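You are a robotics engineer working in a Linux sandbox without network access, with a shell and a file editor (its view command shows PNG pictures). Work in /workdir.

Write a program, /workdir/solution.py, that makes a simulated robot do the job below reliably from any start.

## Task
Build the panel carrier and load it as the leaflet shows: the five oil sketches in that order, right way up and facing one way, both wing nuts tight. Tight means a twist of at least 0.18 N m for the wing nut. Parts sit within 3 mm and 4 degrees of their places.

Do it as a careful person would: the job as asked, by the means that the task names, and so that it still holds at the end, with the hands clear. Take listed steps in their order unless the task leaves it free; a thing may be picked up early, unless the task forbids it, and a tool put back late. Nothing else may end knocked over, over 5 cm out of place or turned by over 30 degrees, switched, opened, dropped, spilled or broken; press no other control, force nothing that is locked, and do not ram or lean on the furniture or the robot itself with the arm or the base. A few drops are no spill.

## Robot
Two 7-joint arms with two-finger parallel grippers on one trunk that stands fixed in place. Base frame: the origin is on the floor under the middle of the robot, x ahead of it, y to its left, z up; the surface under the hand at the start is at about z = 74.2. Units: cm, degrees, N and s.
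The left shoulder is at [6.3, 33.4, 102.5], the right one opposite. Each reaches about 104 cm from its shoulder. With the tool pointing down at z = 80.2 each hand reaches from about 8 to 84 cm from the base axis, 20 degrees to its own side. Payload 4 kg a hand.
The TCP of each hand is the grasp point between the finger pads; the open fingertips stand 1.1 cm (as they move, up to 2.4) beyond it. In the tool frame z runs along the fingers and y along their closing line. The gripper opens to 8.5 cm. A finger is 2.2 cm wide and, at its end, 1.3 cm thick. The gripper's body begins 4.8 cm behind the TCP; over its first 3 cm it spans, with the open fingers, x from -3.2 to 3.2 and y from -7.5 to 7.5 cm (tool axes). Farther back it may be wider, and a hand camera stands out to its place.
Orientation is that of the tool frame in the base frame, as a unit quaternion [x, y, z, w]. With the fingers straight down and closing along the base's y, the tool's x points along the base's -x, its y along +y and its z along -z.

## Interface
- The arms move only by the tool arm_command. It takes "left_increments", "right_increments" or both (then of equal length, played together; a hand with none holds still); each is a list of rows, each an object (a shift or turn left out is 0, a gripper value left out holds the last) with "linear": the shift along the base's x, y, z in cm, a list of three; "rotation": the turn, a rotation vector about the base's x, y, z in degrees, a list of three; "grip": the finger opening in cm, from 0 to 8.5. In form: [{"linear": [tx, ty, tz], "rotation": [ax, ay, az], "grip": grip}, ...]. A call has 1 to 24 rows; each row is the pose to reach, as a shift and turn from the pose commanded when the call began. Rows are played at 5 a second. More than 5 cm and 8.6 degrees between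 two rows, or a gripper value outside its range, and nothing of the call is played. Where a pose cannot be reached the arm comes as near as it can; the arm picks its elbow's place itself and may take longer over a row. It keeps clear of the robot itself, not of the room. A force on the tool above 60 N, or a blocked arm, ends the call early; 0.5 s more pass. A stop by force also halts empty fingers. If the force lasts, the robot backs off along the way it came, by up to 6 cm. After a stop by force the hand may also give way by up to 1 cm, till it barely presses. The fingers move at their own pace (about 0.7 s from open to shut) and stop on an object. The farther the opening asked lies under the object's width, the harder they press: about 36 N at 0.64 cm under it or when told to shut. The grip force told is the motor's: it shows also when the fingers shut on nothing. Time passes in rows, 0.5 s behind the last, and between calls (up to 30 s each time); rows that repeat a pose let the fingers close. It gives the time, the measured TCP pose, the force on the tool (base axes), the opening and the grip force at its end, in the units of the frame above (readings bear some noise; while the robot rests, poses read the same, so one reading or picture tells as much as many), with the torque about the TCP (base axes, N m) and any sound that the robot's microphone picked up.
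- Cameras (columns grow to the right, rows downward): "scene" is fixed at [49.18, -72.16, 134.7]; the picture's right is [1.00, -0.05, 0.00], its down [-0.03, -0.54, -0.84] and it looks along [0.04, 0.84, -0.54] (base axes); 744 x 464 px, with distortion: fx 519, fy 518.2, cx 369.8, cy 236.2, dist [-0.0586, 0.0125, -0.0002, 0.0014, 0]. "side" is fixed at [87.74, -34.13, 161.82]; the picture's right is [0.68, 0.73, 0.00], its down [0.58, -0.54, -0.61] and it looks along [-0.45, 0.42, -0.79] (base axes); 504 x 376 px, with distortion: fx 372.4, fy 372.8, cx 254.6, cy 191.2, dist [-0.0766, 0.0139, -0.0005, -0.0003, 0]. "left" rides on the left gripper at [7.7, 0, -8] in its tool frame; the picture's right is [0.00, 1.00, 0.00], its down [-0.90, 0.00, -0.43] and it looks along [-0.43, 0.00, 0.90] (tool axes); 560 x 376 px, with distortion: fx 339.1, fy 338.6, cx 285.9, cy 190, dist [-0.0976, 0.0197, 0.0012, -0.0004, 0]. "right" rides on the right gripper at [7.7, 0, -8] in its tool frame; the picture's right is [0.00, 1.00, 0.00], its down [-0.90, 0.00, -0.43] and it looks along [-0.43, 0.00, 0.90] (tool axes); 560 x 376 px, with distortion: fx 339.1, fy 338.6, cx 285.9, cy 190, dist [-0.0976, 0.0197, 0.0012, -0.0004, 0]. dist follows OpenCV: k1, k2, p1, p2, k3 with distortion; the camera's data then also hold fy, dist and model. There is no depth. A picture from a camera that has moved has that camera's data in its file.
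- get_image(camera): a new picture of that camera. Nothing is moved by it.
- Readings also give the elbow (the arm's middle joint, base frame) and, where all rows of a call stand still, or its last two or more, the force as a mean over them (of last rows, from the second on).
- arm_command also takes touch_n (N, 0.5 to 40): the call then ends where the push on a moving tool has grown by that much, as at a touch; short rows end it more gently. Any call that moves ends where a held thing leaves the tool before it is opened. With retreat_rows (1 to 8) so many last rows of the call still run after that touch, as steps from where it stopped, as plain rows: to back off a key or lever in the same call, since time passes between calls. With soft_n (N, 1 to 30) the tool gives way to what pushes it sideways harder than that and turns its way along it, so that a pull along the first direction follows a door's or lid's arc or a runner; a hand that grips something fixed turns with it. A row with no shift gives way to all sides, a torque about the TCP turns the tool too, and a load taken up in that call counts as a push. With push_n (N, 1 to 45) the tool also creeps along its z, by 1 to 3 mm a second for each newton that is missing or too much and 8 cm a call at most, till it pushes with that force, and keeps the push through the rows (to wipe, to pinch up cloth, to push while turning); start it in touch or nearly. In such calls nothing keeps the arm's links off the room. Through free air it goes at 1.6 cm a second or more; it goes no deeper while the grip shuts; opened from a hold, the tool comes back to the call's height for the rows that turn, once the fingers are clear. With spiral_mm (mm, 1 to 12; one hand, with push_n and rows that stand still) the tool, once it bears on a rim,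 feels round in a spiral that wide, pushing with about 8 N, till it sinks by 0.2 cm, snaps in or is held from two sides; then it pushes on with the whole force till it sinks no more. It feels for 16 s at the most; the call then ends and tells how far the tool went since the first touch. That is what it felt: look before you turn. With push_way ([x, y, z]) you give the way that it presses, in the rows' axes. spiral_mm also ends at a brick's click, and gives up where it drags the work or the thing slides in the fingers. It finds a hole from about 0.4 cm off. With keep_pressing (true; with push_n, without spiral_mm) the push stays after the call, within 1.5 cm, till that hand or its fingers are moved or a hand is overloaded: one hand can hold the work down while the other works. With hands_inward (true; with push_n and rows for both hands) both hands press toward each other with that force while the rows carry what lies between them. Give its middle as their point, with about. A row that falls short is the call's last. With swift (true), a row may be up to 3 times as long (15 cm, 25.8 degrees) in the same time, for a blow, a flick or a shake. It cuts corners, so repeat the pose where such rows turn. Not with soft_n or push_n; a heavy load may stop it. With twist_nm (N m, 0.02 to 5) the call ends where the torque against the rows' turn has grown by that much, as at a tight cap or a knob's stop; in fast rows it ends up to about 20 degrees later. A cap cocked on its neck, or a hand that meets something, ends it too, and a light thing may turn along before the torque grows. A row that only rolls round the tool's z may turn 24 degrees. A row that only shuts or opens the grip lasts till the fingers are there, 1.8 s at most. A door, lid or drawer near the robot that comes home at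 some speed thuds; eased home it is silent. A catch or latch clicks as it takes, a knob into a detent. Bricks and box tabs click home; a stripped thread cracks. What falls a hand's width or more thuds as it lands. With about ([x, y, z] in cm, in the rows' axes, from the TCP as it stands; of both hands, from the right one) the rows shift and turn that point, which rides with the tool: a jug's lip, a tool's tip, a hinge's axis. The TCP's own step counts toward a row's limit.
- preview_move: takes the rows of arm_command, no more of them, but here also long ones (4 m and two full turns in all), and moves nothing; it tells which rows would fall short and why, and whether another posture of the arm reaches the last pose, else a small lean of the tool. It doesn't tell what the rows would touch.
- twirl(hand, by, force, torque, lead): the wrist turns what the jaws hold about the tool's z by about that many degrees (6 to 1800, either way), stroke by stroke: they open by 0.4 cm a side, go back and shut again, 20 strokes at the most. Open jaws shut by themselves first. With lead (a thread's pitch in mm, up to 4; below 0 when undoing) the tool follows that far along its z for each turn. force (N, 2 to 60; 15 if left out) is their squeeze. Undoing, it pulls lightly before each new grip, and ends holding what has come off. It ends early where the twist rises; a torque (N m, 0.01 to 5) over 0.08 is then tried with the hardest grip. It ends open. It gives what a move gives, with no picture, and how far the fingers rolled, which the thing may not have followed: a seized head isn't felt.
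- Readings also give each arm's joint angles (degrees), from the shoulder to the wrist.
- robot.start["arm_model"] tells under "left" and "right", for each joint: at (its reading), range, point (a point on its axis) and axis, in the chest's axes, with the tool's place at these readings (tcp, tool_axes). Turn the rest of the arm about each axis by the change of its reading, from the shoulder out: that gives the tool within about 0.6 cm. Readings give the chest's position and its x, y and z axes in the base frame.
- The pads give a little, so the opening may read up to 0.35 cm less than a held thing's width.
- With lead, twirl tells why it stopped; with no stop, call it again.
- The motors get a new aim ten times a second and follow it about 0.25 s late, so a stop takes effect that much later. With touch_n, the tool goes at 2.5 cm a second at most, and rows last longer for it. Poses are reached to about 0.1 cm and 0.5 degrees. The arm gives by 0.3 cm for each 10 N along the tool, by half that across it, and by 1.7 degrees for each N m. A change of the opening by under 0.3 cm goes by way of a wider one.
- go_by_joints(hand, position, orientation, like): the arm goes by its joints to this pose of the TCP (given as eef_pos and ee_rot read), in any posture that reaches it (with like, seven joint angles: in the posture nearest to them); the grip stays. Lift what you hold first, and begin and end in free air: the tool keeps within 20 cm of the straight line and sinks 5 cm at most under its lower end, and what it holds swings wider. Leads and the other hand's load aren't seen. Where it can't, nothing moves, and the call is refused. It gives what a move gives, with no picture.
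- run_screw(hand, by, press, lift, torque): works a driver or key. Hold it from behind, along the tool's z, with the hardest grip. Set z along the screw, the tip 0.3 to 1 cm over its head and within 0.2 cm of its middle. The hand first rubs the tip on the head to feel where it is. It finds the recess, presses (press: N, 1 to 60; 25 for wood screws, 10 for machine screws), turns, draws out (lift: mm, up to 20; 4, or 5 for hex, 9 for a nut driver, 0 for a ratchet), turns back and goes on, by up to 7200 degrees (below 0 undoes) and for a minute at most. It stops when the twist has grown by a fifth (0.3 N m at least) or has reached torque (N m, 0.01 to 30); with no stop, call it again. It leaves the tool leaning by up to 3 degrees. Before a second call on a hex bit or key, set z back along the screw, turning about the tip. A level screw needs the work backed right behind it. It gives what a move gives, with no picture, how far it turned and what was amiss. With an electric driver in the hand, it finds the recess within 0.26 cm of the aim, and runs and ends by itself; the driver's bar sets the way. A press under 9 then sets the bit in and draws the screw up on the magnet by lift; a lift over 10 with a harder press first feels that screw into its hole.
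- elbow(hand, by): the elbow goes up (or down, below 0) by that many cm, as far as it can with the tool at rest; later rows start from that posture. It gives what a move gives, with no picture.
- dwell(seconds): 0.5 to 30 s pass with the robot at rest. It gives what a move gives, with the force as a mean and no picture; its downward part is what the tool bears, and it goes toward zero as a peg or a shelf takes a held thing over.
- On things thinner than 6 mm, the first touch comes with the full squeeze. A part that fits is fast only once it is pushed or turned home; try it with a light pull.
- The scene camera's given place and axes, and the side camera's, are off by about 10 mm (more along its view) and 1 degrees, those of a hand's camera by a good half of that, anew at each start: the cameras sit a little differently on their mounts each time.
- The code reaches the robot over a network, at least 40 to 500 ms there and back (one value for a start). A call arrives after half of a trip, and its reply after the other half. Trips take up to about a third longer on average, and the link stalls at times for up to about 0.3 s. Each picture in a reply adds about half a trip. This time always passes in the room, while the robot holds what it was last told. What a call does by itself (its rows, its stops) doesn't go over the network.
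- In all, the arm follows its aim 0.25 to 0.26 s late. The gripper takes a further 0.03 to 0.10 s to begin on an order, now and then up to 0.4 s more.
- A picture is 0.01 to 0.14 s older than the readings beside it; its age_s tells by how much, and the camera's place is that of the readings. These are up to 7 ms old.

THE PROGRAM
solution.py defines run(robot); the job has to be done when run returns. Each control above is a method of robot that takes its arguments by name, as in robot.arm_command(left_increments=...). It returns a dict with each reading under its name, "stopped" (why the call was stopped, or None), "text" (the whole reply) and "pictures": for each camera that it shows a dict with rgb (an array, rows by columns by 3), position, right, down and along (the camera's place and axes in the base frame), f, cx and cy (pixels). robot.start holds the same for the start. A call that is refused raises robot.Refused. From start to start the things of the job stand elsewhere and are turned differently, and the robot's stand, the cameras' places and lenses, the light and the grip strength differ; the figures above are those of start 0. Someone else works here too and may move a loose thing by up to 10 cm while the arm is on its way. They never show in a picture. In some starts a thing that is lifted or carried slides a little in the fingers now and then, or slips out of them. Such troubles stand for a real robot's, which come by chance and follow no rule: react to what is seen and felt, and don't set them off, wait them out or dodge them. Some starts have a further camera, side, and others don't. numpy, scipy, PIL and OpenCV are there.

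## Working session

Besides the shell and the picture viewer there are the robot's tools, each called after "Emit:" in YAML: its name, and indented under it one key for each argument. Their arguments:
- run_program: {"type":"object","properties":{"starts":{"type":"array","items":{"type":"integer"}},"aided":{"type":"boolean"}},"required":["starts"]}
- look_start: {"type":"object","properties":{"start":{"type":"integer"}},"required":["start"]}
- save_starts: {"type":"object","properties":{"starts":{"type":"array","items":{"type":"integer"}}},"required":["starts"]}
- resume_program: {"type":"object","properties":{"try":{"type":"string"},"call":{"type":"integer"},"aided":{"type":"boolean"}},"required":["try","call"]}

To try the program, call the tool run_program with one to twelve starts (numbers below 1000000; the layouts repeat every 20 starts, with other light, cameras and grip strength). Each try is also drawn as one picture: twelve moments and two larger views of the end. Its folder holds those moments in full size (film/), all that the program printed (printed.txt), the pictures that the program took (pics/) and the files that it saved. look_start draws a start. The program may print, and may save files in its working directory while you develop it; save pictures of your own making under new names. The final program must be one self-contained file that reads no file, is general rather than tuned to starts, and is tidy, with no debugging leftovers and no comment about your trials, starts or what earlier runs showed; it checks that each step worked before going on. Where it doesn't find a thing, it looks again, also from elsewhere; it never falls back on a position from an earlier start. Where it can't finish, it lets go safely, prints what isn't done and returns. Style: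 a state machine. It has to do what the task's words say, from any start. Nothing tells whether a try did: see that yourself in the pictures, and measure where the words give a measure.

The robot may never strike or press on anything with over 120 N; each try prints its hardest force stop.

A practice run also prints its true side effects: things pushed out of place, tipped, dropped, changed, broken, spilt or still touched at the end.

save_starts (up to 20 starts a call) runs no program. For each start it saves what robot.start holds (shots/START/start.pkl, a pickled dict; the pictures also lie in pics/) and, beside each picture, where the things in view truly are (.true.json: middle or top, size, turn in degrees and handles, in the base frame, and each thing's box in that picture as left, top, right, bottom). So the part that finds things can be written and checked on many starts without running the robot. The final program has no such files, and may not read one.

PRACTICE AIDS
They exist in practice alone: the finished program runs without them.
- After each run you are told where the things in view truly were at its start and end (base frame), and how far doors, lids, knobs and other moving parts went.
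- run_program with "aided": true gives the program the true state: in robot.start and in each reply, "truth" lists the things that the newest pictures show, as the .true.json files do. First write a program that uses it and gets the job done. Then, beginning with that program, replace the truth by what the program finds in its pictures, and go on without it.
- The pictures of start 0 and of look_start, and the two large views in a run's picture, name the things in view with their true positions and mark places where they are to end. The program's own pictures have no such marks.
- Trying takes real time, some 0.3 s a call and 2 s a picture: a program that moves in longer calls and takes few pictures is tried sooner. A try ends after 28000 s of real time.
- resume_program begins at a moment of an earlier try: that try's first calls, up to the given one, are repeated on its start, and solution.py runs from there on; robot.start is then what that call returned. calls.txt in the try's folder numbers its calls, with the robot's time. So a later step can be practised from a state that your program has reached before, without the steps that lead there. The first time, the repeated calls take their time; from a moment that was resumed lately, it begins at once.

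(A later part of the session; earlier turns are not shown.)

```bash
cd /workdir; ls; ls src dev; wc -l src/*.py
```

```text
__pycache__
carrier.py
dev
pics
runs
shots
solution.py
src
start0
view
dev:
__pycache__
build.sh
cal0.py
cal1.py
col.py
col2.py
cue1.py
dbg.py
devrun.py
dims.py
dims1.py
ed.py
f_job_old.py
face1.py
face2.py
final.sh
find1.py
find2.py
find3.py
find4.py
find5.py
h_a.py
h_b.py
h_c.py
h_drop.py
h_ins.py
h_push.py
heldtruth.py
hook.sh
hook0.sh
hunt0.py
hunt1.py
hunt2.py
hx.py
ins.py
insres.py
leaf1.py
log.sh
lost.py
lv.py
m.py
meas0.py
mock.py
mont.py
pickfit.py
plan1.py
plat.py
plat2.py
reach.py
slide1.py
slide2.py
slide3.py
slide4.py
slide5.py
src_v1
src_v2
src_v3
src_v4
src_v5
src_v6
survey_solution.py
sv0.pkl
sv1.pkl
sv10.pkl
sv11.pkl
sv12.pkl
sv14.pkl
sv15.pkl
sv16.pkl
sv17.pkl
sv19.pkl
sv2.pkl
sv3.pkl
sv4.pkl
sv6.pkl
sv8.pkl
t1.py
t2.py
t3.py
t4.py
t5.py
t6.py
tight.py
tr.py
truth.py
usedev.sh
y1.py
yerr.py
yerr2.py
z1.py

src:
a_geometry.py
b_parts.py
c_vision.py
d_hand.py
e_scene.py
e_stray.py
f_plan.py
g_job.py
  208 src/a_geometry.py
   92 src/b_parts.py
  419 src/c_vision.py
  158 src/d_hand.py
  212 src/e_scene.py
  122 src/e_stray.py
  179 src/f_plan.py
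  611 src/g_job.py
 2001 total
```

```bash
cd /workdir; cat src/a_geometry.py src/b_parts.py
```

```text
import functools
import itertools
import math

import cv2
import numpy as np
from scipy import fft, ndimage
from scipy.cluster.vq import kmeans2
from scipy.optimize import least_squares
from scipy.spatial import ConvexHull, cKDTree
from scipy.spatial.transform import Rotation

UP = np.array([0.0, 0.0, 1.0])


# ---------------------------------------------------------------- poses (4 x 4, cm, degrees)

def pose(position=(0, 0, 0), turn=(0, 0, 0)):
    """The pose with this position and this rotation vector."""
    matrix = np.eye(4)
    matrix[:3, :3] = Rotation.from_rotvec(np.array(turn, float), degrees=True).as_matrix()
    matrix[:3, 3] = position
    return matrix


def upright(position, yaw):
    return pose(position, (0, 0, yaw))


def lifted(place, height):
    return pose((0, 0, height)) @ place


def inverse(matrix):
    return np.linalg.inv(matrix)


def apply(matrix, points):
    return np.asarray(points, float) @ matrix[:3, :3].T + matrix[:3, 3]


def turn_of(matrix):
    return Rotation.from_matrix(matrix[:3, :3]).as_rotvec(degrees=True)


def yaw_of(matrix):
    return math.degrees(math.atan2(matrix[1, 0], matrix[0, 0]))


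def tilt_of(matrix):
    return math.degrees(math.acos(min(1.0, max(-1.0, matrix[2, 2]))))


def wrap(angle, period=360.0):
    return (angle + period / 2) % period - period / 2


def angle_between(a, b):
    return math.degrees(math.atan2(np.linalg.norm(np.cross(a, b)), np.dot(a, b)))


def unit(vectors):
    vectors = np.asarray(vectors, float)
    return vectors / (np.linalg.norm(vectors, axis=-1, keepdims=True) + 1e-12)


def distance(a, b):
    """The level distance between two poses."""
    return float(np.linalg.norm(a[:2, 3] - b[:2, 3]))


def turned(place, point, turn):
    """The pose turned by a rotation vector about a point."""
    return pose(point, turn) @ pose(np.negative(point)) @ place


def from_axes(position, axes):
    left, _, right = np.linalg.svd(np.array(axes, float).T)
    matrix = pose(position)
    matrix[:3, :3] = left @ right
    return matrix


HALF_TURN = upright((0, 0, 0), 180)


# ---------------------------------------------------------------- shapes

def box(x, y, z):
    return np.array(list(itertools.product(x, y, z)), float)


def ring(centre, u, v, count=20):
    angles = np.linspace(0, 2 * np.pi, count, endpoint=False)[:, None]
    return np.array(centre, float) + np.cos(angles) * u + np.sin(angles) * v


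def cylinder(start, end, radius, end_radius=None):
    axis = unit(np.subtract(end, start))
    u = unit(np.cross(axis, (0.0, 1.0, 0.0) if abs(axis[1]) < 0.9 else UP))
    v = np.cross(axis, u)
    end_radius = end_radius or radius
    return np.vstack([ring(start, radius * u, radius * v), ring(end, end_radius * u, end_radius * v)])


class Solids:
    """A union of convex solids, each given by its corners."""

    def __init__(self, solids):
        self.solids = solids
        self.hulls = [ConvexHull(solid) for solid in solids]
        self.planes = [np.unique(np.round(hull.equations, 6), axis=0) for hull in self.hulls]
        self.corners = np.vstack(solids)
        self.low, self.high = self.corners.min(0), self.corners.max(0)
        self.middle = (self.low + self.high) / 2
        self.radius = float(np.linalg.norm(self.corners - self.middle, axis=1).max())

    def at(self, place):
        return [apply(place, solid) for solid in self.solids]

    def clearance(self, points):
        """About how far each point lies outside."""
        return np.min([(points @ p[:, :3].T + p[:, 3]).max(1) for p in self.planes], axis=0)

    def hides(self, points, eye, grow=-0.01):
        """Which points lie behind the solids, seen from the eye."""
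        hidden = np.zeros(len(points), bool)
        for planes in self.planes:
            at_point = points @ planes[:, :3].T + planes[:, 3] - grow
            slope = planes[:, :3] @ eye + planes[:, 3] - grow - at_point
            slope[np.abs(slope) < 1e-9] = 1e-9
            crossing = -at_point / slope
            enter = np.where(slope < 0, crossing, 0).max(1)
            leave = np.where(slope > 0, crossing, 1).min(1)
            hidden |= np.maximum(enter, 0) < np.minimum(leave, 1)
        return hidden


class Shape(Solids):
    """Solids with sample points on their edges and round the holes in their top."""

    def __init__(self, solids, holes=(), spacing=0.25, least=1):
        super().__init__(solids)
        self.holes = holes
        edges = [edge for hull in self.hulls for edge in self._edges(hull)]
        for centre, radius in holes:
            rim = ring(centre, (radius, 0, 0), (0, radius, 0))
            edges += [(a, b, UP, UP) for a, b in zip(rim, np.roll(rim, 1, 0))]
        samples, weights = [], []
        for a, b, first, second in edges:
            count = max(least, round(np.linalg.norm(b - a) / spacing))
            samples += [(a + (b - a) * (k + 0.5) / count, unit(b - a), first, second) for k in range(count)]
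            weights += [min(1.0, (6 / count) ** 0.5)] * count
        points, tangents, first, second = np.array(samples).transpose(1, 0, 2)
        cosine = (first * second).sum(1)
        sharp = (cosine < 0.8) | (cosine > 0.9999)
        outside = points + 0.004 * (first + second)
        across = 0.02 * unit(first - second) * sharp[:, None]
        keep = np.minimum(self.clearance(outside + across), self.clearance(outside - across)) > 0
        self.points, self.tangents, self.sharp = points[keep], tangents[keep], sharp[keep]
        self.normals, self.weights = np.stack([first[keep], second[keep]]), np.array(weights)[keep]

    @staticmethod
    def _edges(hull):
        for i, neighbours in enumerate(hull.neighbors):
            for j in neighbours[neighbours > i]:
                first, second = hull.equations[i, :3], hull.equations[j, :3]
                if first @ second < 0.9999:
                    a, b = hull.points[np.intersect1d(hull.simplices[i], hull.simplices[j])]
                    yield a, b, first, second

    def patches(self):
        """Some patches of the open surface: their middles, and their normals scaled by their share of it."""
        random = np.random.default_rng(0)
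        triangles = np.vstack([hull.points[hull.simplices] for hull in self.hulls])
        areas = np.linalg.norm(np.cross(triangles[:, 1] - triangles[:, 0], triangles[:, 2] - triangles[:, 0]), axis=1)
        drawn = random.choice(len(triangles), 4000, p=areas / areas.sum())
        points = np.einsum('nk,nkj->nj', random.dirichlet((1, 1, 1), len(drawn)), triangles[drawn])
        normals = np.vstack([hull.equations[:, :3] for hull in self.hulls])[drawn]
        free = self.clearance(points + 0.6 * normals) > 0
        points, normals = points[free], normals[free]
        labels = kmeans2(np.c_[points, 0.2 * self.radius * normals], 70, minit='++', seed=0)[1]
        groups = [labels == label for label in np.unique(labels)]
        return np.array([points[g].mean(0) for g in groups]), np.array([normals[g].sum(0) / len(points) for g in groups])

    def outline(self, eye):
        """The edge samples that show from the eye, as rows: point, tangent, outward way on a silhouette, weight."""
        facing = ((eye - self.points) * self.normals).sum(2) > 0
        shown = np.where(self.sharp, facing.any(0), facing[0] != facing[1])
        shown[shown] = ~self.hides(self.points[shown], eye)
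        outward = self.normals.sum(0) * (facing[0] != facing[1])[:, None]
        return np.c_[self.points, self.tangents, outward, self.weights][shown]


def relief(solids, xy, grow):
    """The lowest and the highest point over each level point of some convex solids, widened by a length."""
    low, high = np.full(xy.shape[:-1], np.inf), np.full(xy.shape[:-1], -np.inf)
    for solid in solids:
        planes = ConvexHull(solid).equations
        near = ((xy > solid[:, :2].min(0) - grow) & (xy < solid[:, :2].max(0) + grow)).all(-1)
        slope = np.where(np.abs(planes[:, 2]) < 1e-6, 1e-6, planes[:, 2])
        z = (grow * np.hypot(planes[:, 0], planes[:, 1]) - xy[near] @ planes[:, :2].T - planes[:, 3]) / slope
        enter = np.where(slope < 0, z, solid[:, 2].min()).max(1)
        leave = np.where(slope > 0, z, solid[:, 2].max()).min(1)
        low[near] = np.minimum(low[near], np.where(enter < leave, enter, np.inf))
        high[near] = np.maximum(high[near], np.where(enter < leave, leave, -np.inf))
    return low, high


# ---------------------------------------------------------------- the parts
# Each part's frame has its origin in the middle of its foot, x along its length and z up.

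HOUSING_Z, DECK_Z = 1.2, 1.7
ROD_X, ROD_TOP = 8.62, 14.05
BOARD_TOP, BORE_Y, GROOVE_PITCH, GROOVE_FLOOR = 10.86, -0.4, 2.0, 0.6
SKETCH_TOP, SLOT_Z = 10.0, 0.6
BAR_TOP, GRIP_Z = 1.1, 4.33
HUB_TOP, NUT_TOP, THREAD_PITCH = 1.0, 2.26, 0.1
NUT_SEAT_Z = HOUSING_Z + BOARD_TOP + BAR_TOP
LEAFLET_WIDTH, LEAFLET_DEPTH, LEAFLET_HEIGHT = 42.0, 18.6, 26.5


def base_shape():
    width = (-5.8, 5.8)
    solids = [box((-10.8, 10.8), width, (0, HOUSING_Z))]
    solids += [box(x, width, (HOUSING_Z, DECK_Z)) for x in ((-10.8, -9.48), (-6.95, 6.95), (9.48, 10.8))]
    solids += [cylinder((x, 0, HOUSING_Z), (x, 0, ROD_TOP), 0.29) for x in (-ROD_X, ROD_X)]
    return Shape(solids)


def board_shape():
    """The grooves are on the +y side."""
    walls = [-5.6] + [k * GROOVE_PITCH + side * 0.28 for k in range(-2, 3) for side in (-1, 1)] + [5.6]
    solids = [box((-5.6, 5.6), (-1.2, GROOVE_FLOOR), (0, BOARD_TOP))]
    solids += [box(rib, (GROOVE_FLOOR, 1.2), (0, BOARD_TOP)) for rib in zip(walls[::2], walls[1::2])]
    return Shape(solids, [((0, BORE_Y, BOARD_TOP), 0.355)], spacing=0.2)


def handle_shape():
    solids = [box((-10.4, 10.4), (-1.5, 1.5), (0, BAR_TOP)), cylinder((-3.6, 0, GRIP_Z), (3.6, 0, GRIP_Z), 0.45)]
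    solids += [cylinder((x, 0, BAR_TOP), (x, 0, GRIP_Z - 0.8), 0.45) for x in (-4.5, 4.5)]
    return Shape(solids, [((x, 0, BAR_TOP), 0.365) for x in (-ROD_X, ROD_X)], spacing=0.2)


def nut_shape():
    wings = [cylinder((x, -0.2, 1.58), (x, 0.2, 1.58), 0.66) for x in (-1.2, 1.2)]
    return Shape([cylinder((0, 0, 0), (0, 0, HUB_TOP), 0.85)] + wings, [((0, 0, HUB_TOP), 0.31)], spacing=0.1)


def leaflet_shape():
    """The origin is the middle of the lower edge; the sheet leans back toward +y."""
    side = [(0, 0), (LEAFLET_DEPTH, LEAFLET_HEIGHT), (LEAFLET_DEPTH, 0)]
    return Shape([np.array([(x, y, z) for x in (-LEAFLET_WIDTH / 2, LEAFLET_WIDTH / 2) for y, z in side])],
                 spacing=0.5)


BASE, BOARD, HANDLE, NUT, LEAFLET = base_shape(), board_shape(), handle_shape(), nut_shape(), leaflet_shape()
SKETCH = Shape([box((-7.5, 7.5), (-0.2, 0.2), (0, SKETCH_TOP))], least=6)
STAND = Shape([box((-5.5, 5.5), (-13.5, 13.5), (0, 2.4))])


class Thing:
    """A part on the table, and where it was last seen. It is astray unless it stands on the table or in the stand."""

    def __init__(self, name, shape, place=None):
        self.name, self.shape, self.pose, self.astray = name, shape, place, False
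        self.colour = name if shape is SKETCH else None

    @property
    def middle(self):
        return apply(self.pose, self.shape.middle)


# ---------------------------------------------------------------- the gripper, in its tool frame

WRIST_BACK = 30.95
CAMERA_MOUNT = pose((7.695, 0, -7.97), (-19.98, -19.98, 88.38))


def fingertip(opening):
    """How far the fingertips stand beyond the TCP."""
    return 2.38 - 1.28 * (max(opening - 0.6, 0.0) / 7.9) ** 2


def fingers(opening):
    tip, half = fingertip(opening), opening / 2
    solids = []
    for side in (-1, 1):
        solids.append(box((-1.1, 1.1), (side * half, side * (half + 1.35)), (tip - 3.8, tip)))
        solids.append(box((-1.5, 1.5), (side * half, side * (half + 1.9)), (tip - 6, tip - 2.6)))
        solids.append(box((-1.9, 1.9), (0, side * min(7.5, half + 5.8)), (-8, tip - 5.0)))
    return solids


def hand_solids(opening):
    body = [box((-3.3, 3.3), (-6.5, 6.5), (-9, -4.8)), cylinder((0, 0, -9), (0, 0, -36), 4.8)[::2],
            box((-5.5, 0), (-2.5, 2.5), (-13, -8.7)), box((4.5, 11), (-2.5, 2.5), (-13, -6.3)),
            box((3, 8), (-5, 5), (-22, -14.5))]
    return fingers(opening) + body
```

```bash
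cd /workdir; cat src/c_vision.py
```

```text
# ---------------------------------------------------------------- pictures

TABLE_COLOUR = np.array([108.0, 126.0, 108.0])
HUES = {'red': 3, 'yellow': 44, 'green': 128, 'blue': 214, 'purple': 272}
HARDBOARD_HUE = 25


def told_pose(picture):
    return from_axes(picture['position'], [picture['right'], picture['down'], picture['along']])


class Eye:
    """A hand camera: its mount as told, the error of that mount, and its colour balance."""

    def __init__(self, mount):
        self.mount, self.error, self.gain, self.calibrated = mount, np.zeros(6), np.ones(3), False


class View:
    """One picture of a hand camera."""

    def __init__(self, picture, eye, opening):
        self.eye = eye
        self.rgb = np.asarray(picture['rgb'])[..., :3].astype(np.uint8)
        self.size = np.array(self.rgb.shape[1::-1])
        self.focus = np.array([picture['f'], picture.get('fy', picture['f'])], float)
        self.centre = np.array([picture['cx'], picture['cy']], float)
        self.distortion = np.array(picture.get('dist', np.zeros(5)), float)
        self.told = told_pose(picture)
        self.tool = self.told @ inverse(eye.mount)
        self.fingers = Solids(fingers(opening))

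    def camera(self, error=None):
        error = self.eye.error if error is None else error
        return self.told @ pose(error[:3], error[3:6])

    def project(self, points):
        camera = self.camera()
        local = (points - camera[:3, 3]) @ camera[:3, :3]
        x, y = np.moveaxis(local[..., :2] / np.maximum(local[..., 2:], 1e-3), -1, 0)
        k1, k2, p1, p2, k3 = self.distortion
        r2 = np.minimum(x * x + y * y, 2.0)
        radial = 1 + r2 * (k1 + r2 * (k2 + r2 * k3))
        bent = [x * radial + 2 * p1 * x * y + p2 * (r2 + 2 * x * x), y * radial + p1 * (r2 + 2 * y * y) + 2 * p2 * x * y]
        return np.stack(bent, -1) * self.focus + self.centre

    def inside(self, pixels, margin=0):
        return ((pixels >= margin) & (pixels <= self.size - 1 - margin)).all(-1)

    def unblocked(self, points, others=()):
        """Which points lie in the picture, with neither the fingers nor another thing in front."""
        eye = self.camera()[:3, 3]
        free = self.inside(self.project(points), 4)
        for solids, place, grow in [(self.fingers, self.tool, 0.12)] + [(t.shape, t.pose, 0.06) for t in others]:
            back = inverse(place)
            free[free] = ~solids.hides(apply(back, points[free]), apply(back, eye), grow)
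        return free

    def cover(self, solids, grow=5):
        """Which pixels some solids cover, with a rim."""
        mask = np.zeros(self.rgb.shape[:2], np.uint8)
        for solid in solids:
            pixels = np.clip(self.project(solid), -3000, 3000)
            cv2.fillConvexPoly(mask, cv2.convexHull(pixels.astype(np.int32)), 1)
        return cv2.dilate(mask, np.ones((grow, grow), np.uint8)) > 0

    def finger_mask(self):
        return self.cover(self.fingers.at(self.tool), 9)

    def table_mask(self):
        ratio = np.log((self.balanced(1.5) + 1) / TABLE_COLOUR)
        tint = np.linalg.norm(ratio[..., ::2] - ratio[..., 1:2], axis=2)
        green = (tint < 0.11) & (ratio[..., 1] > -0.9) & (ratio[..., 1] < 0.4) & ~self.finger_mask()
        green = cv2.morphologyEx(green.astype(np.uint8), cv2.MORPH_OPEN, np.ones((5, 5)))
        green = cv2.morphologyEx(green, cv2.MORPH_CLOSE, np.ones((9, 9)))
        return cv2.erode(green, np.ones((9, 9)), borderValue=0)

    def balanced(self, blur=0.6):
        return cv2.GaussianBlur(self.rgb.astype(np.float32), (0, 0), blur) * self.eye.gain.astype(np.float32)

    def cue(self, name):
        """A picture that is bright where a thing of that stuff or colour shows."""
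        rgb = self.balanced()
        if name == 'wood':
            return np.clip((rgb[..., 0] - 110) / 100, 0, 1)
        if name == 'paper':
            return np.clip((rgb.min(2) - 115) / 40, 0, 1)
        return paint(rgb, name)


def paint(rgb, colour):
    """How much each pixel looks like that paint, from 0 to 1."""
    hue, saturation, value = cv2.split(cv2.cvtColor(rgb.astype(np.float32) / 255, cv2.COLOR_RGB2HSV))
    width, least = {'red': (10, 0.3), 'yellow': (12, 0.45), 'green': (35, 0.22)}.get(colour, (24, 0.2))
    likeness = np.clip(1.5 - np.abs(wrap(hue - HUES[colour])) / width, 0, 1)
    return likeness * np.clip((saturation - least) / 0.15, 0, 1) * np.clip((value - 0.1) / 0.1, 0, 1)


def bare(rgb):
    """How much each pixel looks like the hardboard of a sketch's back, from 0 to 1."""
    hue, saturation, _ = cv2.split(cv2.cvtColor(rgb.astype(np.float32) / 255, cv2.COLOR_RGB2HSV))
    return np.clip(2.5 - np.abs(hue - HARDBOARD_HUE) / 5, 0, 1) * np.clip((saturation - 0.2) / 0.1, 0, 1)


def timber(rgb):
    """How much each pixel has the warm colour of wood, hardboard or brass, lit or shaded, from 0 to 1."""
    hue, saturation, _ = cv2.split(cv2.cvtColor(rgb.astype(np.float32) / 255, cv2.COLOR_RGB2HSV))
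    return np.clip(3.5 - np.abs(hue - 36) / 8, 0, 1) * np.clip((saturation - 0.13) / 0.08, 0, 1)


def sample(image, pixels, method=cv2.INTER_LINEAR):
    return cv2.remap(image, pixels.astype(np.float32), None, method)


class Plan:
    """A level grid over the table, onto which pictures are laid."""

    def __init__(self, low, high, step):
        self.low, self.step = np.array(low, float), step
        self.xy = np.stack(np.meshgrid(*(np.arange(a, b, step) for a, b in zip(low, high)), indexing='ij'), -1)

    def point(self, index):
        return self.low + self.step * np.asarray(index)

    def index(self, points):
        cells = np.rint((np.asarray(points)[..., :2] - self.low) / self.step).astype(int)
        return tuple(np.moveaxis(np.clip(cells, 0, np.array(self.xy.shape[:2]) - 1), -1, 0))

    def points(self, z):
        return np.dstack([self.xy, np.full(self.xy.shape[:2], z)])

    def pixels(self, view, z):
        return view.project(self.points(z))


# ---------------------------------------------------------------- calibrating a hand camera on the table's grain

def balance(eye, views, table_z):
    """Sets the eye's gain so that the commonest colour on the table becomes TABLE_COLOUR."""
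    plan = Plan((36, -50), (70, 50), 0.7)
    colours = []
    for view in views:
        pixels = plan.pixels(view, table_z)
        free = sample((~view.finger_mask()).astype(np.float32), pixels) > 0.99
        colours.append(sample(cv2.blur(view.rgb, (5, 5)), pixels)[free])
    colours = np.log(np.vstack(colours) + 1.0)
    tints = colours[:, ::2] - colours[:, 1:2]
    near = np.ones(len(colours), bool)
    for radius in (0.2, 0.1, 0.07, 0.07):
        near = np.linalg.norm(tints - np.median(tints[near], 0), axis=1) < radius
    eye.gain = TABLE_COLOUR / np.exp(np.median(colours[near], 0))


def table_grain(view, plan, z):
    pixels = plan.pixels(view, z)
    mask = sample(view.table_mask(), pixels, cv2.INTER_NEAREST).astype(np.float32)
    grey = sample(np.log(view.rgb.astype(np.float32).mean(2) + 10), pixels, cv2.INTER_CUBIC) * mask
    fine, coarse = (cv2.GaussianBlur(grey, (0, 0), s) / (cv2.GaussianBlur(mask, (0, 0), s) + 1e-6) for s in (1, 4))
    return (fine - coarse) * mask, mask


def match_grain(first, second, reach, half=16, cell=32):
    """Pairs of grid indices where two laid-out pictures show the same patch of table."""
    shared = cv2.erode(first[1] * second[1], np.ones((2 * half + 1,) * 2), borderValue=0)
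    detail = cv2.cornerMinEigenVal(first[0], half) * shared
    border = half + reach
    spots = []
    for row, column in itertools.product(*(range(border, n - border - cell, cell) for n in detail.shape)):
        _, best, _, (u, v) = cv2.minMaxLoc(detail[row:row + cell, column:column + cell])
        if best > 0:
            spots.append((best, row + v, column + u))
    pairs = []
    for _, row, column in sorted(spots, reverse=True)[:40]:
        score = cv2.matchTemplate(second[0][row - border:row + border + 1, column - border:column + border + 1],
                                  first[0][row - half:row + half + 1, column - half:column + half + 1],
                                  cv2.TM_CCOEFF_NORMED)
        _, best, _, (u, v) = cv2.minMaxLoc(score)
        if best < 0.65 or min(u, v) == 0 or max(u, v) == 2 * reach:
            continue
        near = score[v - 1:v + 2, u - 1:u + 2].astype(float)
        slope = np.array([near[2, 1] - near[0, 1], near[1, 2] - near[1, 0]]) / 2
        mixed = (near[2, 2] + near[0, 0] - near[0, 2] - near[2, 0]) / 4
        bend = np.array([[near[2, 1] + near[0, 1] - 2 * best, mixed], [mixed, near[1, 2] + near[1, 0] - 2 * best]])
        if np.linalg.det(bend) > 1e-6:
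            shift = np.array([v, u]) - reach - np.linalg.solve(bend, slope)
            pairs.append(((row, column), (row + shift[0], column + shift[1])))
    return pairs


def calibrate(eye, views, table_z):
    """Sets the eye's mount error so that all views agree on the table.

    Returns the table's height and the median disagreement, or None where too little table shows.
    """
    balance(eye, views, table_z)
    plan = Plan((18, -60), (85, 60), 0.125)
    prior = np.array([1, 1, 1, 1, 1, 1, 2.0])
    start = np.r_[np.zeros(6), table_z]
    for reach in (22, 4):
        grains = [table_grain(view, plan, table_z) for view in views]
        matches = [(i, j, *plan.point(pair)) for i, j in itertools.combinations(range(len(views)), 2)
                   for pair in match_grain(grains[i], grains[j], reach)]
        if len(matches) < 100:
            return None
        which = np.array([match[:2] for match in matches])
        points = np.dstack([np.array([match[2:] for match in matches]), np.full(which.shape, table_z)])
        cameras = np.array([view.camera() for view in views])[which]
        rays = np.einsum('mkji,mkj->mki', cameras[..., :3, :3], points - cameras[..., :3, 3])

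        def disagreement(values):
            moved = np.array([view.camera(values) for view in views])[which]
            ways = np.einsum('mkij,mkj->mki', moved[..., :3, :3], rays)
            hits = moved[..., :2, 3] + ways[..., :2] * ((values[6] - moved[..., 2, 3]) / ways[..., 2])[..., None]
            return np.r_[(hits[:, 0] - hits[:, 1]).ravel(), 0.02 * (values - start) / prior]

        values = np.r_[eye.error, table_z]
        for scale in (0.3, 0.04):
            values = least_squares(disagreement, values, loss='cauchy', f_scale=scale).x
        eye.error, table_z = values[:6], float(values[6])
    return table_z, float(np.median(np.abs(disagreement(values))))


def table_outline(views, table_z):
    """The corners of as much of the table as the views show."""
    plan = Plan((10, -75), (105, 75), 1.0)
    seen = sum(sample(view.table_mask(), plan.pixels(view, table_z), cv2.INTER_NEAREST) for view in views) > 1
    labels, _ = ndimage.label(ndimage.binary_dilation(seen, iterations=2))
    points = plan.points(table_z)[seen & (labels == np.bincount(labels[seen]).argmax())]
    return points[ConvexHull(points[:, :2]).vertices]


# ---------------------------------------------------------------- finding things from above

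def footprint(shape, level, margin):
    """The template of a shape's plan at a level: a function giving (inside, counts) for points of its frame."""
    def template(xy):
        points = np.c_[xy, np.full(len(xy), level)]
        inside = shape.clearance(points) < 0
        for centre, radius in shape.holes:
            inside &= np.linalg.norm(xy - centre[:2], axis=1) > radius
        return inside, (np.abs(xy) < shape.high[:2] + margin).all(1)
    return template


def top_edge(xy):
    """The template of a sketch: paint on its top edge, and none behind or beside it."""
    x, y = np.abs(xy[:, 0]), xy[:, 1]
    return (x < 7.5) & (y < 0.2), (y > -0.3) & (y < np.where(x < 7.5, 1.0, 0.2)) & (x < 10)


def lower_edge(xy):
    """The template of the leaflet: paper behind its lower edge, and none before or beside it."""
    half = LEAFLET_WIDTH / 2
    x, y = np.abs(xy[:, 0]), xy[:, 1]
    return (y > 0) & (x < half), (y > -2.5) & (y < 1.5) & (x < half + 3)


def candidates(views, cue, z, template, radius, yaws, region, count=8):
    """Upright poses at height z where the template best fits the cue, as (score, pose), best first."""
    step = min(0.16 + radius / 55, 0.5)
    plan = Plan(np.subtract(region[0], radius), np.add(region[1], radius), step)
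    total, weight = 0, 1e-6
    for view in views:
        pixels = plan.pixels(view, z)
        seen = sample((~view.finger_mask()).astype(np.float32), pixels)
        total, weight = total + seen * sample(view.cue(cue), pixels), weight + seen
    image = (total / weight).astype(np.float32)
    half = int(radius / step)
    size = [fft.next_fast_len(n, real=True) for n in image.shape]
    spectrum, squares = fft.rfft2(image, size), fft.rfft2(image * image, size)
    offsets = np.stack(np.meshgrid(*[np.arange(-half, half + 1) * step] * 2, indexing='ij'), -1)

    def correlate(source, kernel):
        return fft.irfft2(source * kernel, size)[2 * half:image.shape[0], 2 * half:image.shape[1]]

    centres = plan.xy[half:-half, half:-half]
    best, best_yaw = np.zeros((2, *centres.shape[:2]))
    for yaw in np.arange(*yaws, math.degrees(2 * step / radius)):
        local = offsets.reshape(-1, 2) @ upright((0, 0, 0), yaw)[:2, :2]
        inside, counts = (a.reshape(offsets.shape[:2])[::-1, ::-1].astype(np.float32) for a in template(local))
        area = counts.sum()
        wanted = (inside - (inside * counts).sum() / area) * counts
        window = fft.rfft2(counts / area, size)
        variance = np.maximum(correlate(squares, window) - correlate(spectrum, window) ** 2, 0)
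        score = correlate(spectrum, fft.rfft2(wanted, size)) / np.sqrt((wanted ** 2).sum() * area * (variance + 0.01))
        best_yaw[score > best] = yaw
        best = np.maximum(best, score)
    found = []
    for _ in range(count):
        index = np.unravel_index(best.argmax(), best.shape)
        found.append((float(best[index]), upright((*centres[index], z), best_yaw[index])))
        best[np.linalg.norm(centres - centres[index], axis=2) < max(1.5, radius / 4)] = 0
    return found


# ---------------------------------------------------------------- fitting a shape's edges to pictures

def edge_samples(parts, place, view, others):
    """The visible edge samples of some parts (things posed relative to place), as Shape.outline gives them."""
    placed = [Thing(part.name, part.shape, place @ part.pose) for part in parts]
    samples = []
    for part, there in zip(parts, placed):
        rows = part.shape.outline(apply(inverse(there.pose), view.camera()[:3, 3]))
        blockers = [thing for thing in placed if thing is not there] + list(others)
        rows = rows[view.unblocked(apply(there.pose, rows[:, :3]), blockers)]
        turn = part.pose[:3, :3].T
        samples.append(np.c_[apply(part.pose, rows[:, :3]), rows[:, 3:6] @ turn, rows[:, 6:9] @ turn, rows[:, 9]])
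    return np.vstack(samples)


def uncrowded(pixels, along, across):
    """Leaves out samples beside which another edge runs so close that the two would blur into one."""
    keep = np.ones(len(pixels), bool)
    i, j = cKDTree(pixels).query_pairs(4.0, output_type='ndarray').T
    gap = np.abs(((pixels[i] - pixels[j]) * across[i]).sum(1))
    crowded = (gap > 0.8) & (gap < 3.0) & (np.abs((along[i] * along[j]).sum(1)) > 0.9)
    keep[i[crowded]] = keep[j[crowded]] = False
    return keep


def edge_profiles(image, pixels, along, across, reach):
    """For each sample, how steeply the colour changes at each half pixel across it, one step beyond the reach."""
    steps = np.arange(-reach - 1, reach + 1.01, 0.5)
    line = pixels[:, None] + steps[None, :, None] * across[:, None]
    colours = sum(sample(image, line + k * along[:, None], cv2.INTER_CUBIC) for k in (-1, 0, 1)) / 3
    return np.linalg.norm(colours[:, 2:] - colours[:, :-2], axis=2)


def ridges(profiles):
    """How clear an edge (0 to 1) lies at each half pixel within the reach."""
    here = profiles[:, 1:-1]
    return np.clip((here - 6) / 24, 0, 1) * ((here >= profiles[:, :-2]) & (here >= profiles[:, 2:]))


def clearest_edges(profiles, reach):
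    """For each sample, the offset of its clearest edge, and how clear that is."""
    steps, clarity, rows = np.arange(-reach, reach + 0.01, 0.5), ridges(profiles), np.arange(len(profiles))
    best = (np.sqrt(profiles[:, 1:-1]) * (clarity > 0) / (1 + (steps / reach) ** 2)).argmax(1)
    before, here, after = (profiles[rows, best + k] for k in range(3))
    offset = steps[best] + 0.25 * (before - after) / np.minimum(before + after - 2 * here, -1e-6)
    return np.clip(offset, -reach, reach), clarity[rows, best]


def vote(slopes, profiles, weights, freedom, reach):
    """The change of pose that lays most samples on edges at once, so that no edge is taken for its neighbour."""
    spread = np.minimum(freedom, 0.5 * reach / (np.percentile(np.abs(slopes), 95, axis=0) + 1e-9))
    every = len(slopes) // 500 + 1
    slopes, weights, marks = slopes[::every], weights[::every], np.pad(ridges(profiles[::every]), ((0, 0), (1, 1)))
    rows, random = np.arange(len(slopes)), np.random.default_rng(0)
    best = np.zeros((1, 6))
    for scale, blur in ((1.0, 3.0), (0.3, 2.0), (0.1, 1.5)):
        worth = np.minimum(cv2.GaussianBlur(marks, (13, 1), blur) * 2.5 * blur, 1) * weights[:, None]
        tries = np.repeat(best, 1200 // len(best), 0) + scale * spread * random.normal(size=(1200, 6))
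        tries[:len(best)] = best
        columns = np.clip(np.rint(2 * (tries @ slopes.T + reach) + 1), 0, marks.shape[1] - 1).astype(int)
        merit = worth[rows, columns].sum(1) / weights.sum() - 0.01 * np.square(tries / freedom).sum(1)
        best = tries[np.argsort(-merit)[:20]]
    return best[0]


class Fit:
    """A fitted pose, with the share of its visible edges that the pictures bear out: of all, and of those across it."""

    def __init__(self, place, support=0.0, cross_support=0.0):
        self.pose, self.support, self.cross_support = place, support, cross_support


def fit_edges(parts, guess, views, freedom, others=(), reach=9, pivot=(0, 0, 0), colour=None):
    """Fits the parts' edges to the views. freedom: how far the guess may be off, along and about its axes.

    reach: how many pixels from the guess edges are sought. With a colour, all that is not of that colour is dimmed first.
    """
    def moved(values):
        return guess @ pose(np.add(pivot, values[:3]), values[3:6]) @ pose(np.negative(pivot))

    def measure(view, image, values, reach):
        """Rows for the samples in one view: how each value shifts it, its weight, its way, and its profile."""
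        place = moved(values)
        samples = edge_samples(parts, place, view, others)
        if len(samples) < 5:
            return []
        points = samples[:, :3]
        pixels = view.project(apply(place, points))
        along = unit(view.project(apply(place, points + 0.01 * samples[:, 3:6])) - pixels)
        across = along[:, ::-1] * (-1, 1)
        shifted = [apply(moved(values + 0.01 * axis), points) for axis in np.eye(7)[:6]]
        shifted.append(apply(place, points + 0.01 * samples[:, 6:9]))
        slopes = ((view.project(np.array(shifted)) - pixels) * across).sum(2).T / 0.01
        slopes[:, 6] = np.sign(slopes[:, 6])
        profiles = edge_profiles(image, pixels + values[6] * slopes[:, 6:] * across, along, across, reach)
        return np.c_[slopes, samples[:, [9, 4]], profiles][uncrowded(pixels, along, across)]

    images = [view.balanced() * (0.3 + 0.7 * view.cue(colour)[..., None] if colour else 1) for view in views]
    # The seventh value is how many pixels too wide a silhouette looks.
    stiffness = np.diag(0.3 / np.square([*freedom, 0.3]))
    values = np.zeros(7)
    for reach in (reach, 4, 3, 2, 2):
        rows = [row for view, image in zip(views, images) for row in measure(view, image, values, reach)]
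        if len(rows) < 10:
            return Fit(guess)
        rows = np.array(rows)
        slopes, (weights, crosswise), profiles = rows[:, :7], rows[:, 7:9].T, rows[:, 9:]
        if reach > 6:
            values[:6] = vote(slopes[:, :6], profiles, weights, np.array(freedom), reach)
            continue
        offsets, clarity = clearest_edges(profiles, reach)
        change = np.zeros(7)
        for scale in np.geomspace(reach, max(0.7, reach / 4), 8):
            weighted = slopes * (weights * clarity / (1 + ((offsets - slopes @ change) / scale) ** 2))[:, None]
            change = np.linalg.solve(weighted.T @ slopes + stiffness, weighted.T @ offsets - stiffness @ values)
        values = values + change
    borne_out = (np.abs(offsets - slopes @ change) < 1) * clarity
    return Fit(moved(values), *(float(borne_out @ w / (w.sum() + 1e-6)) for w in (weights, weights * crosswise ** 2)))


def alone(shape):
    return [Thing('', shape, np.eye(4))]
```

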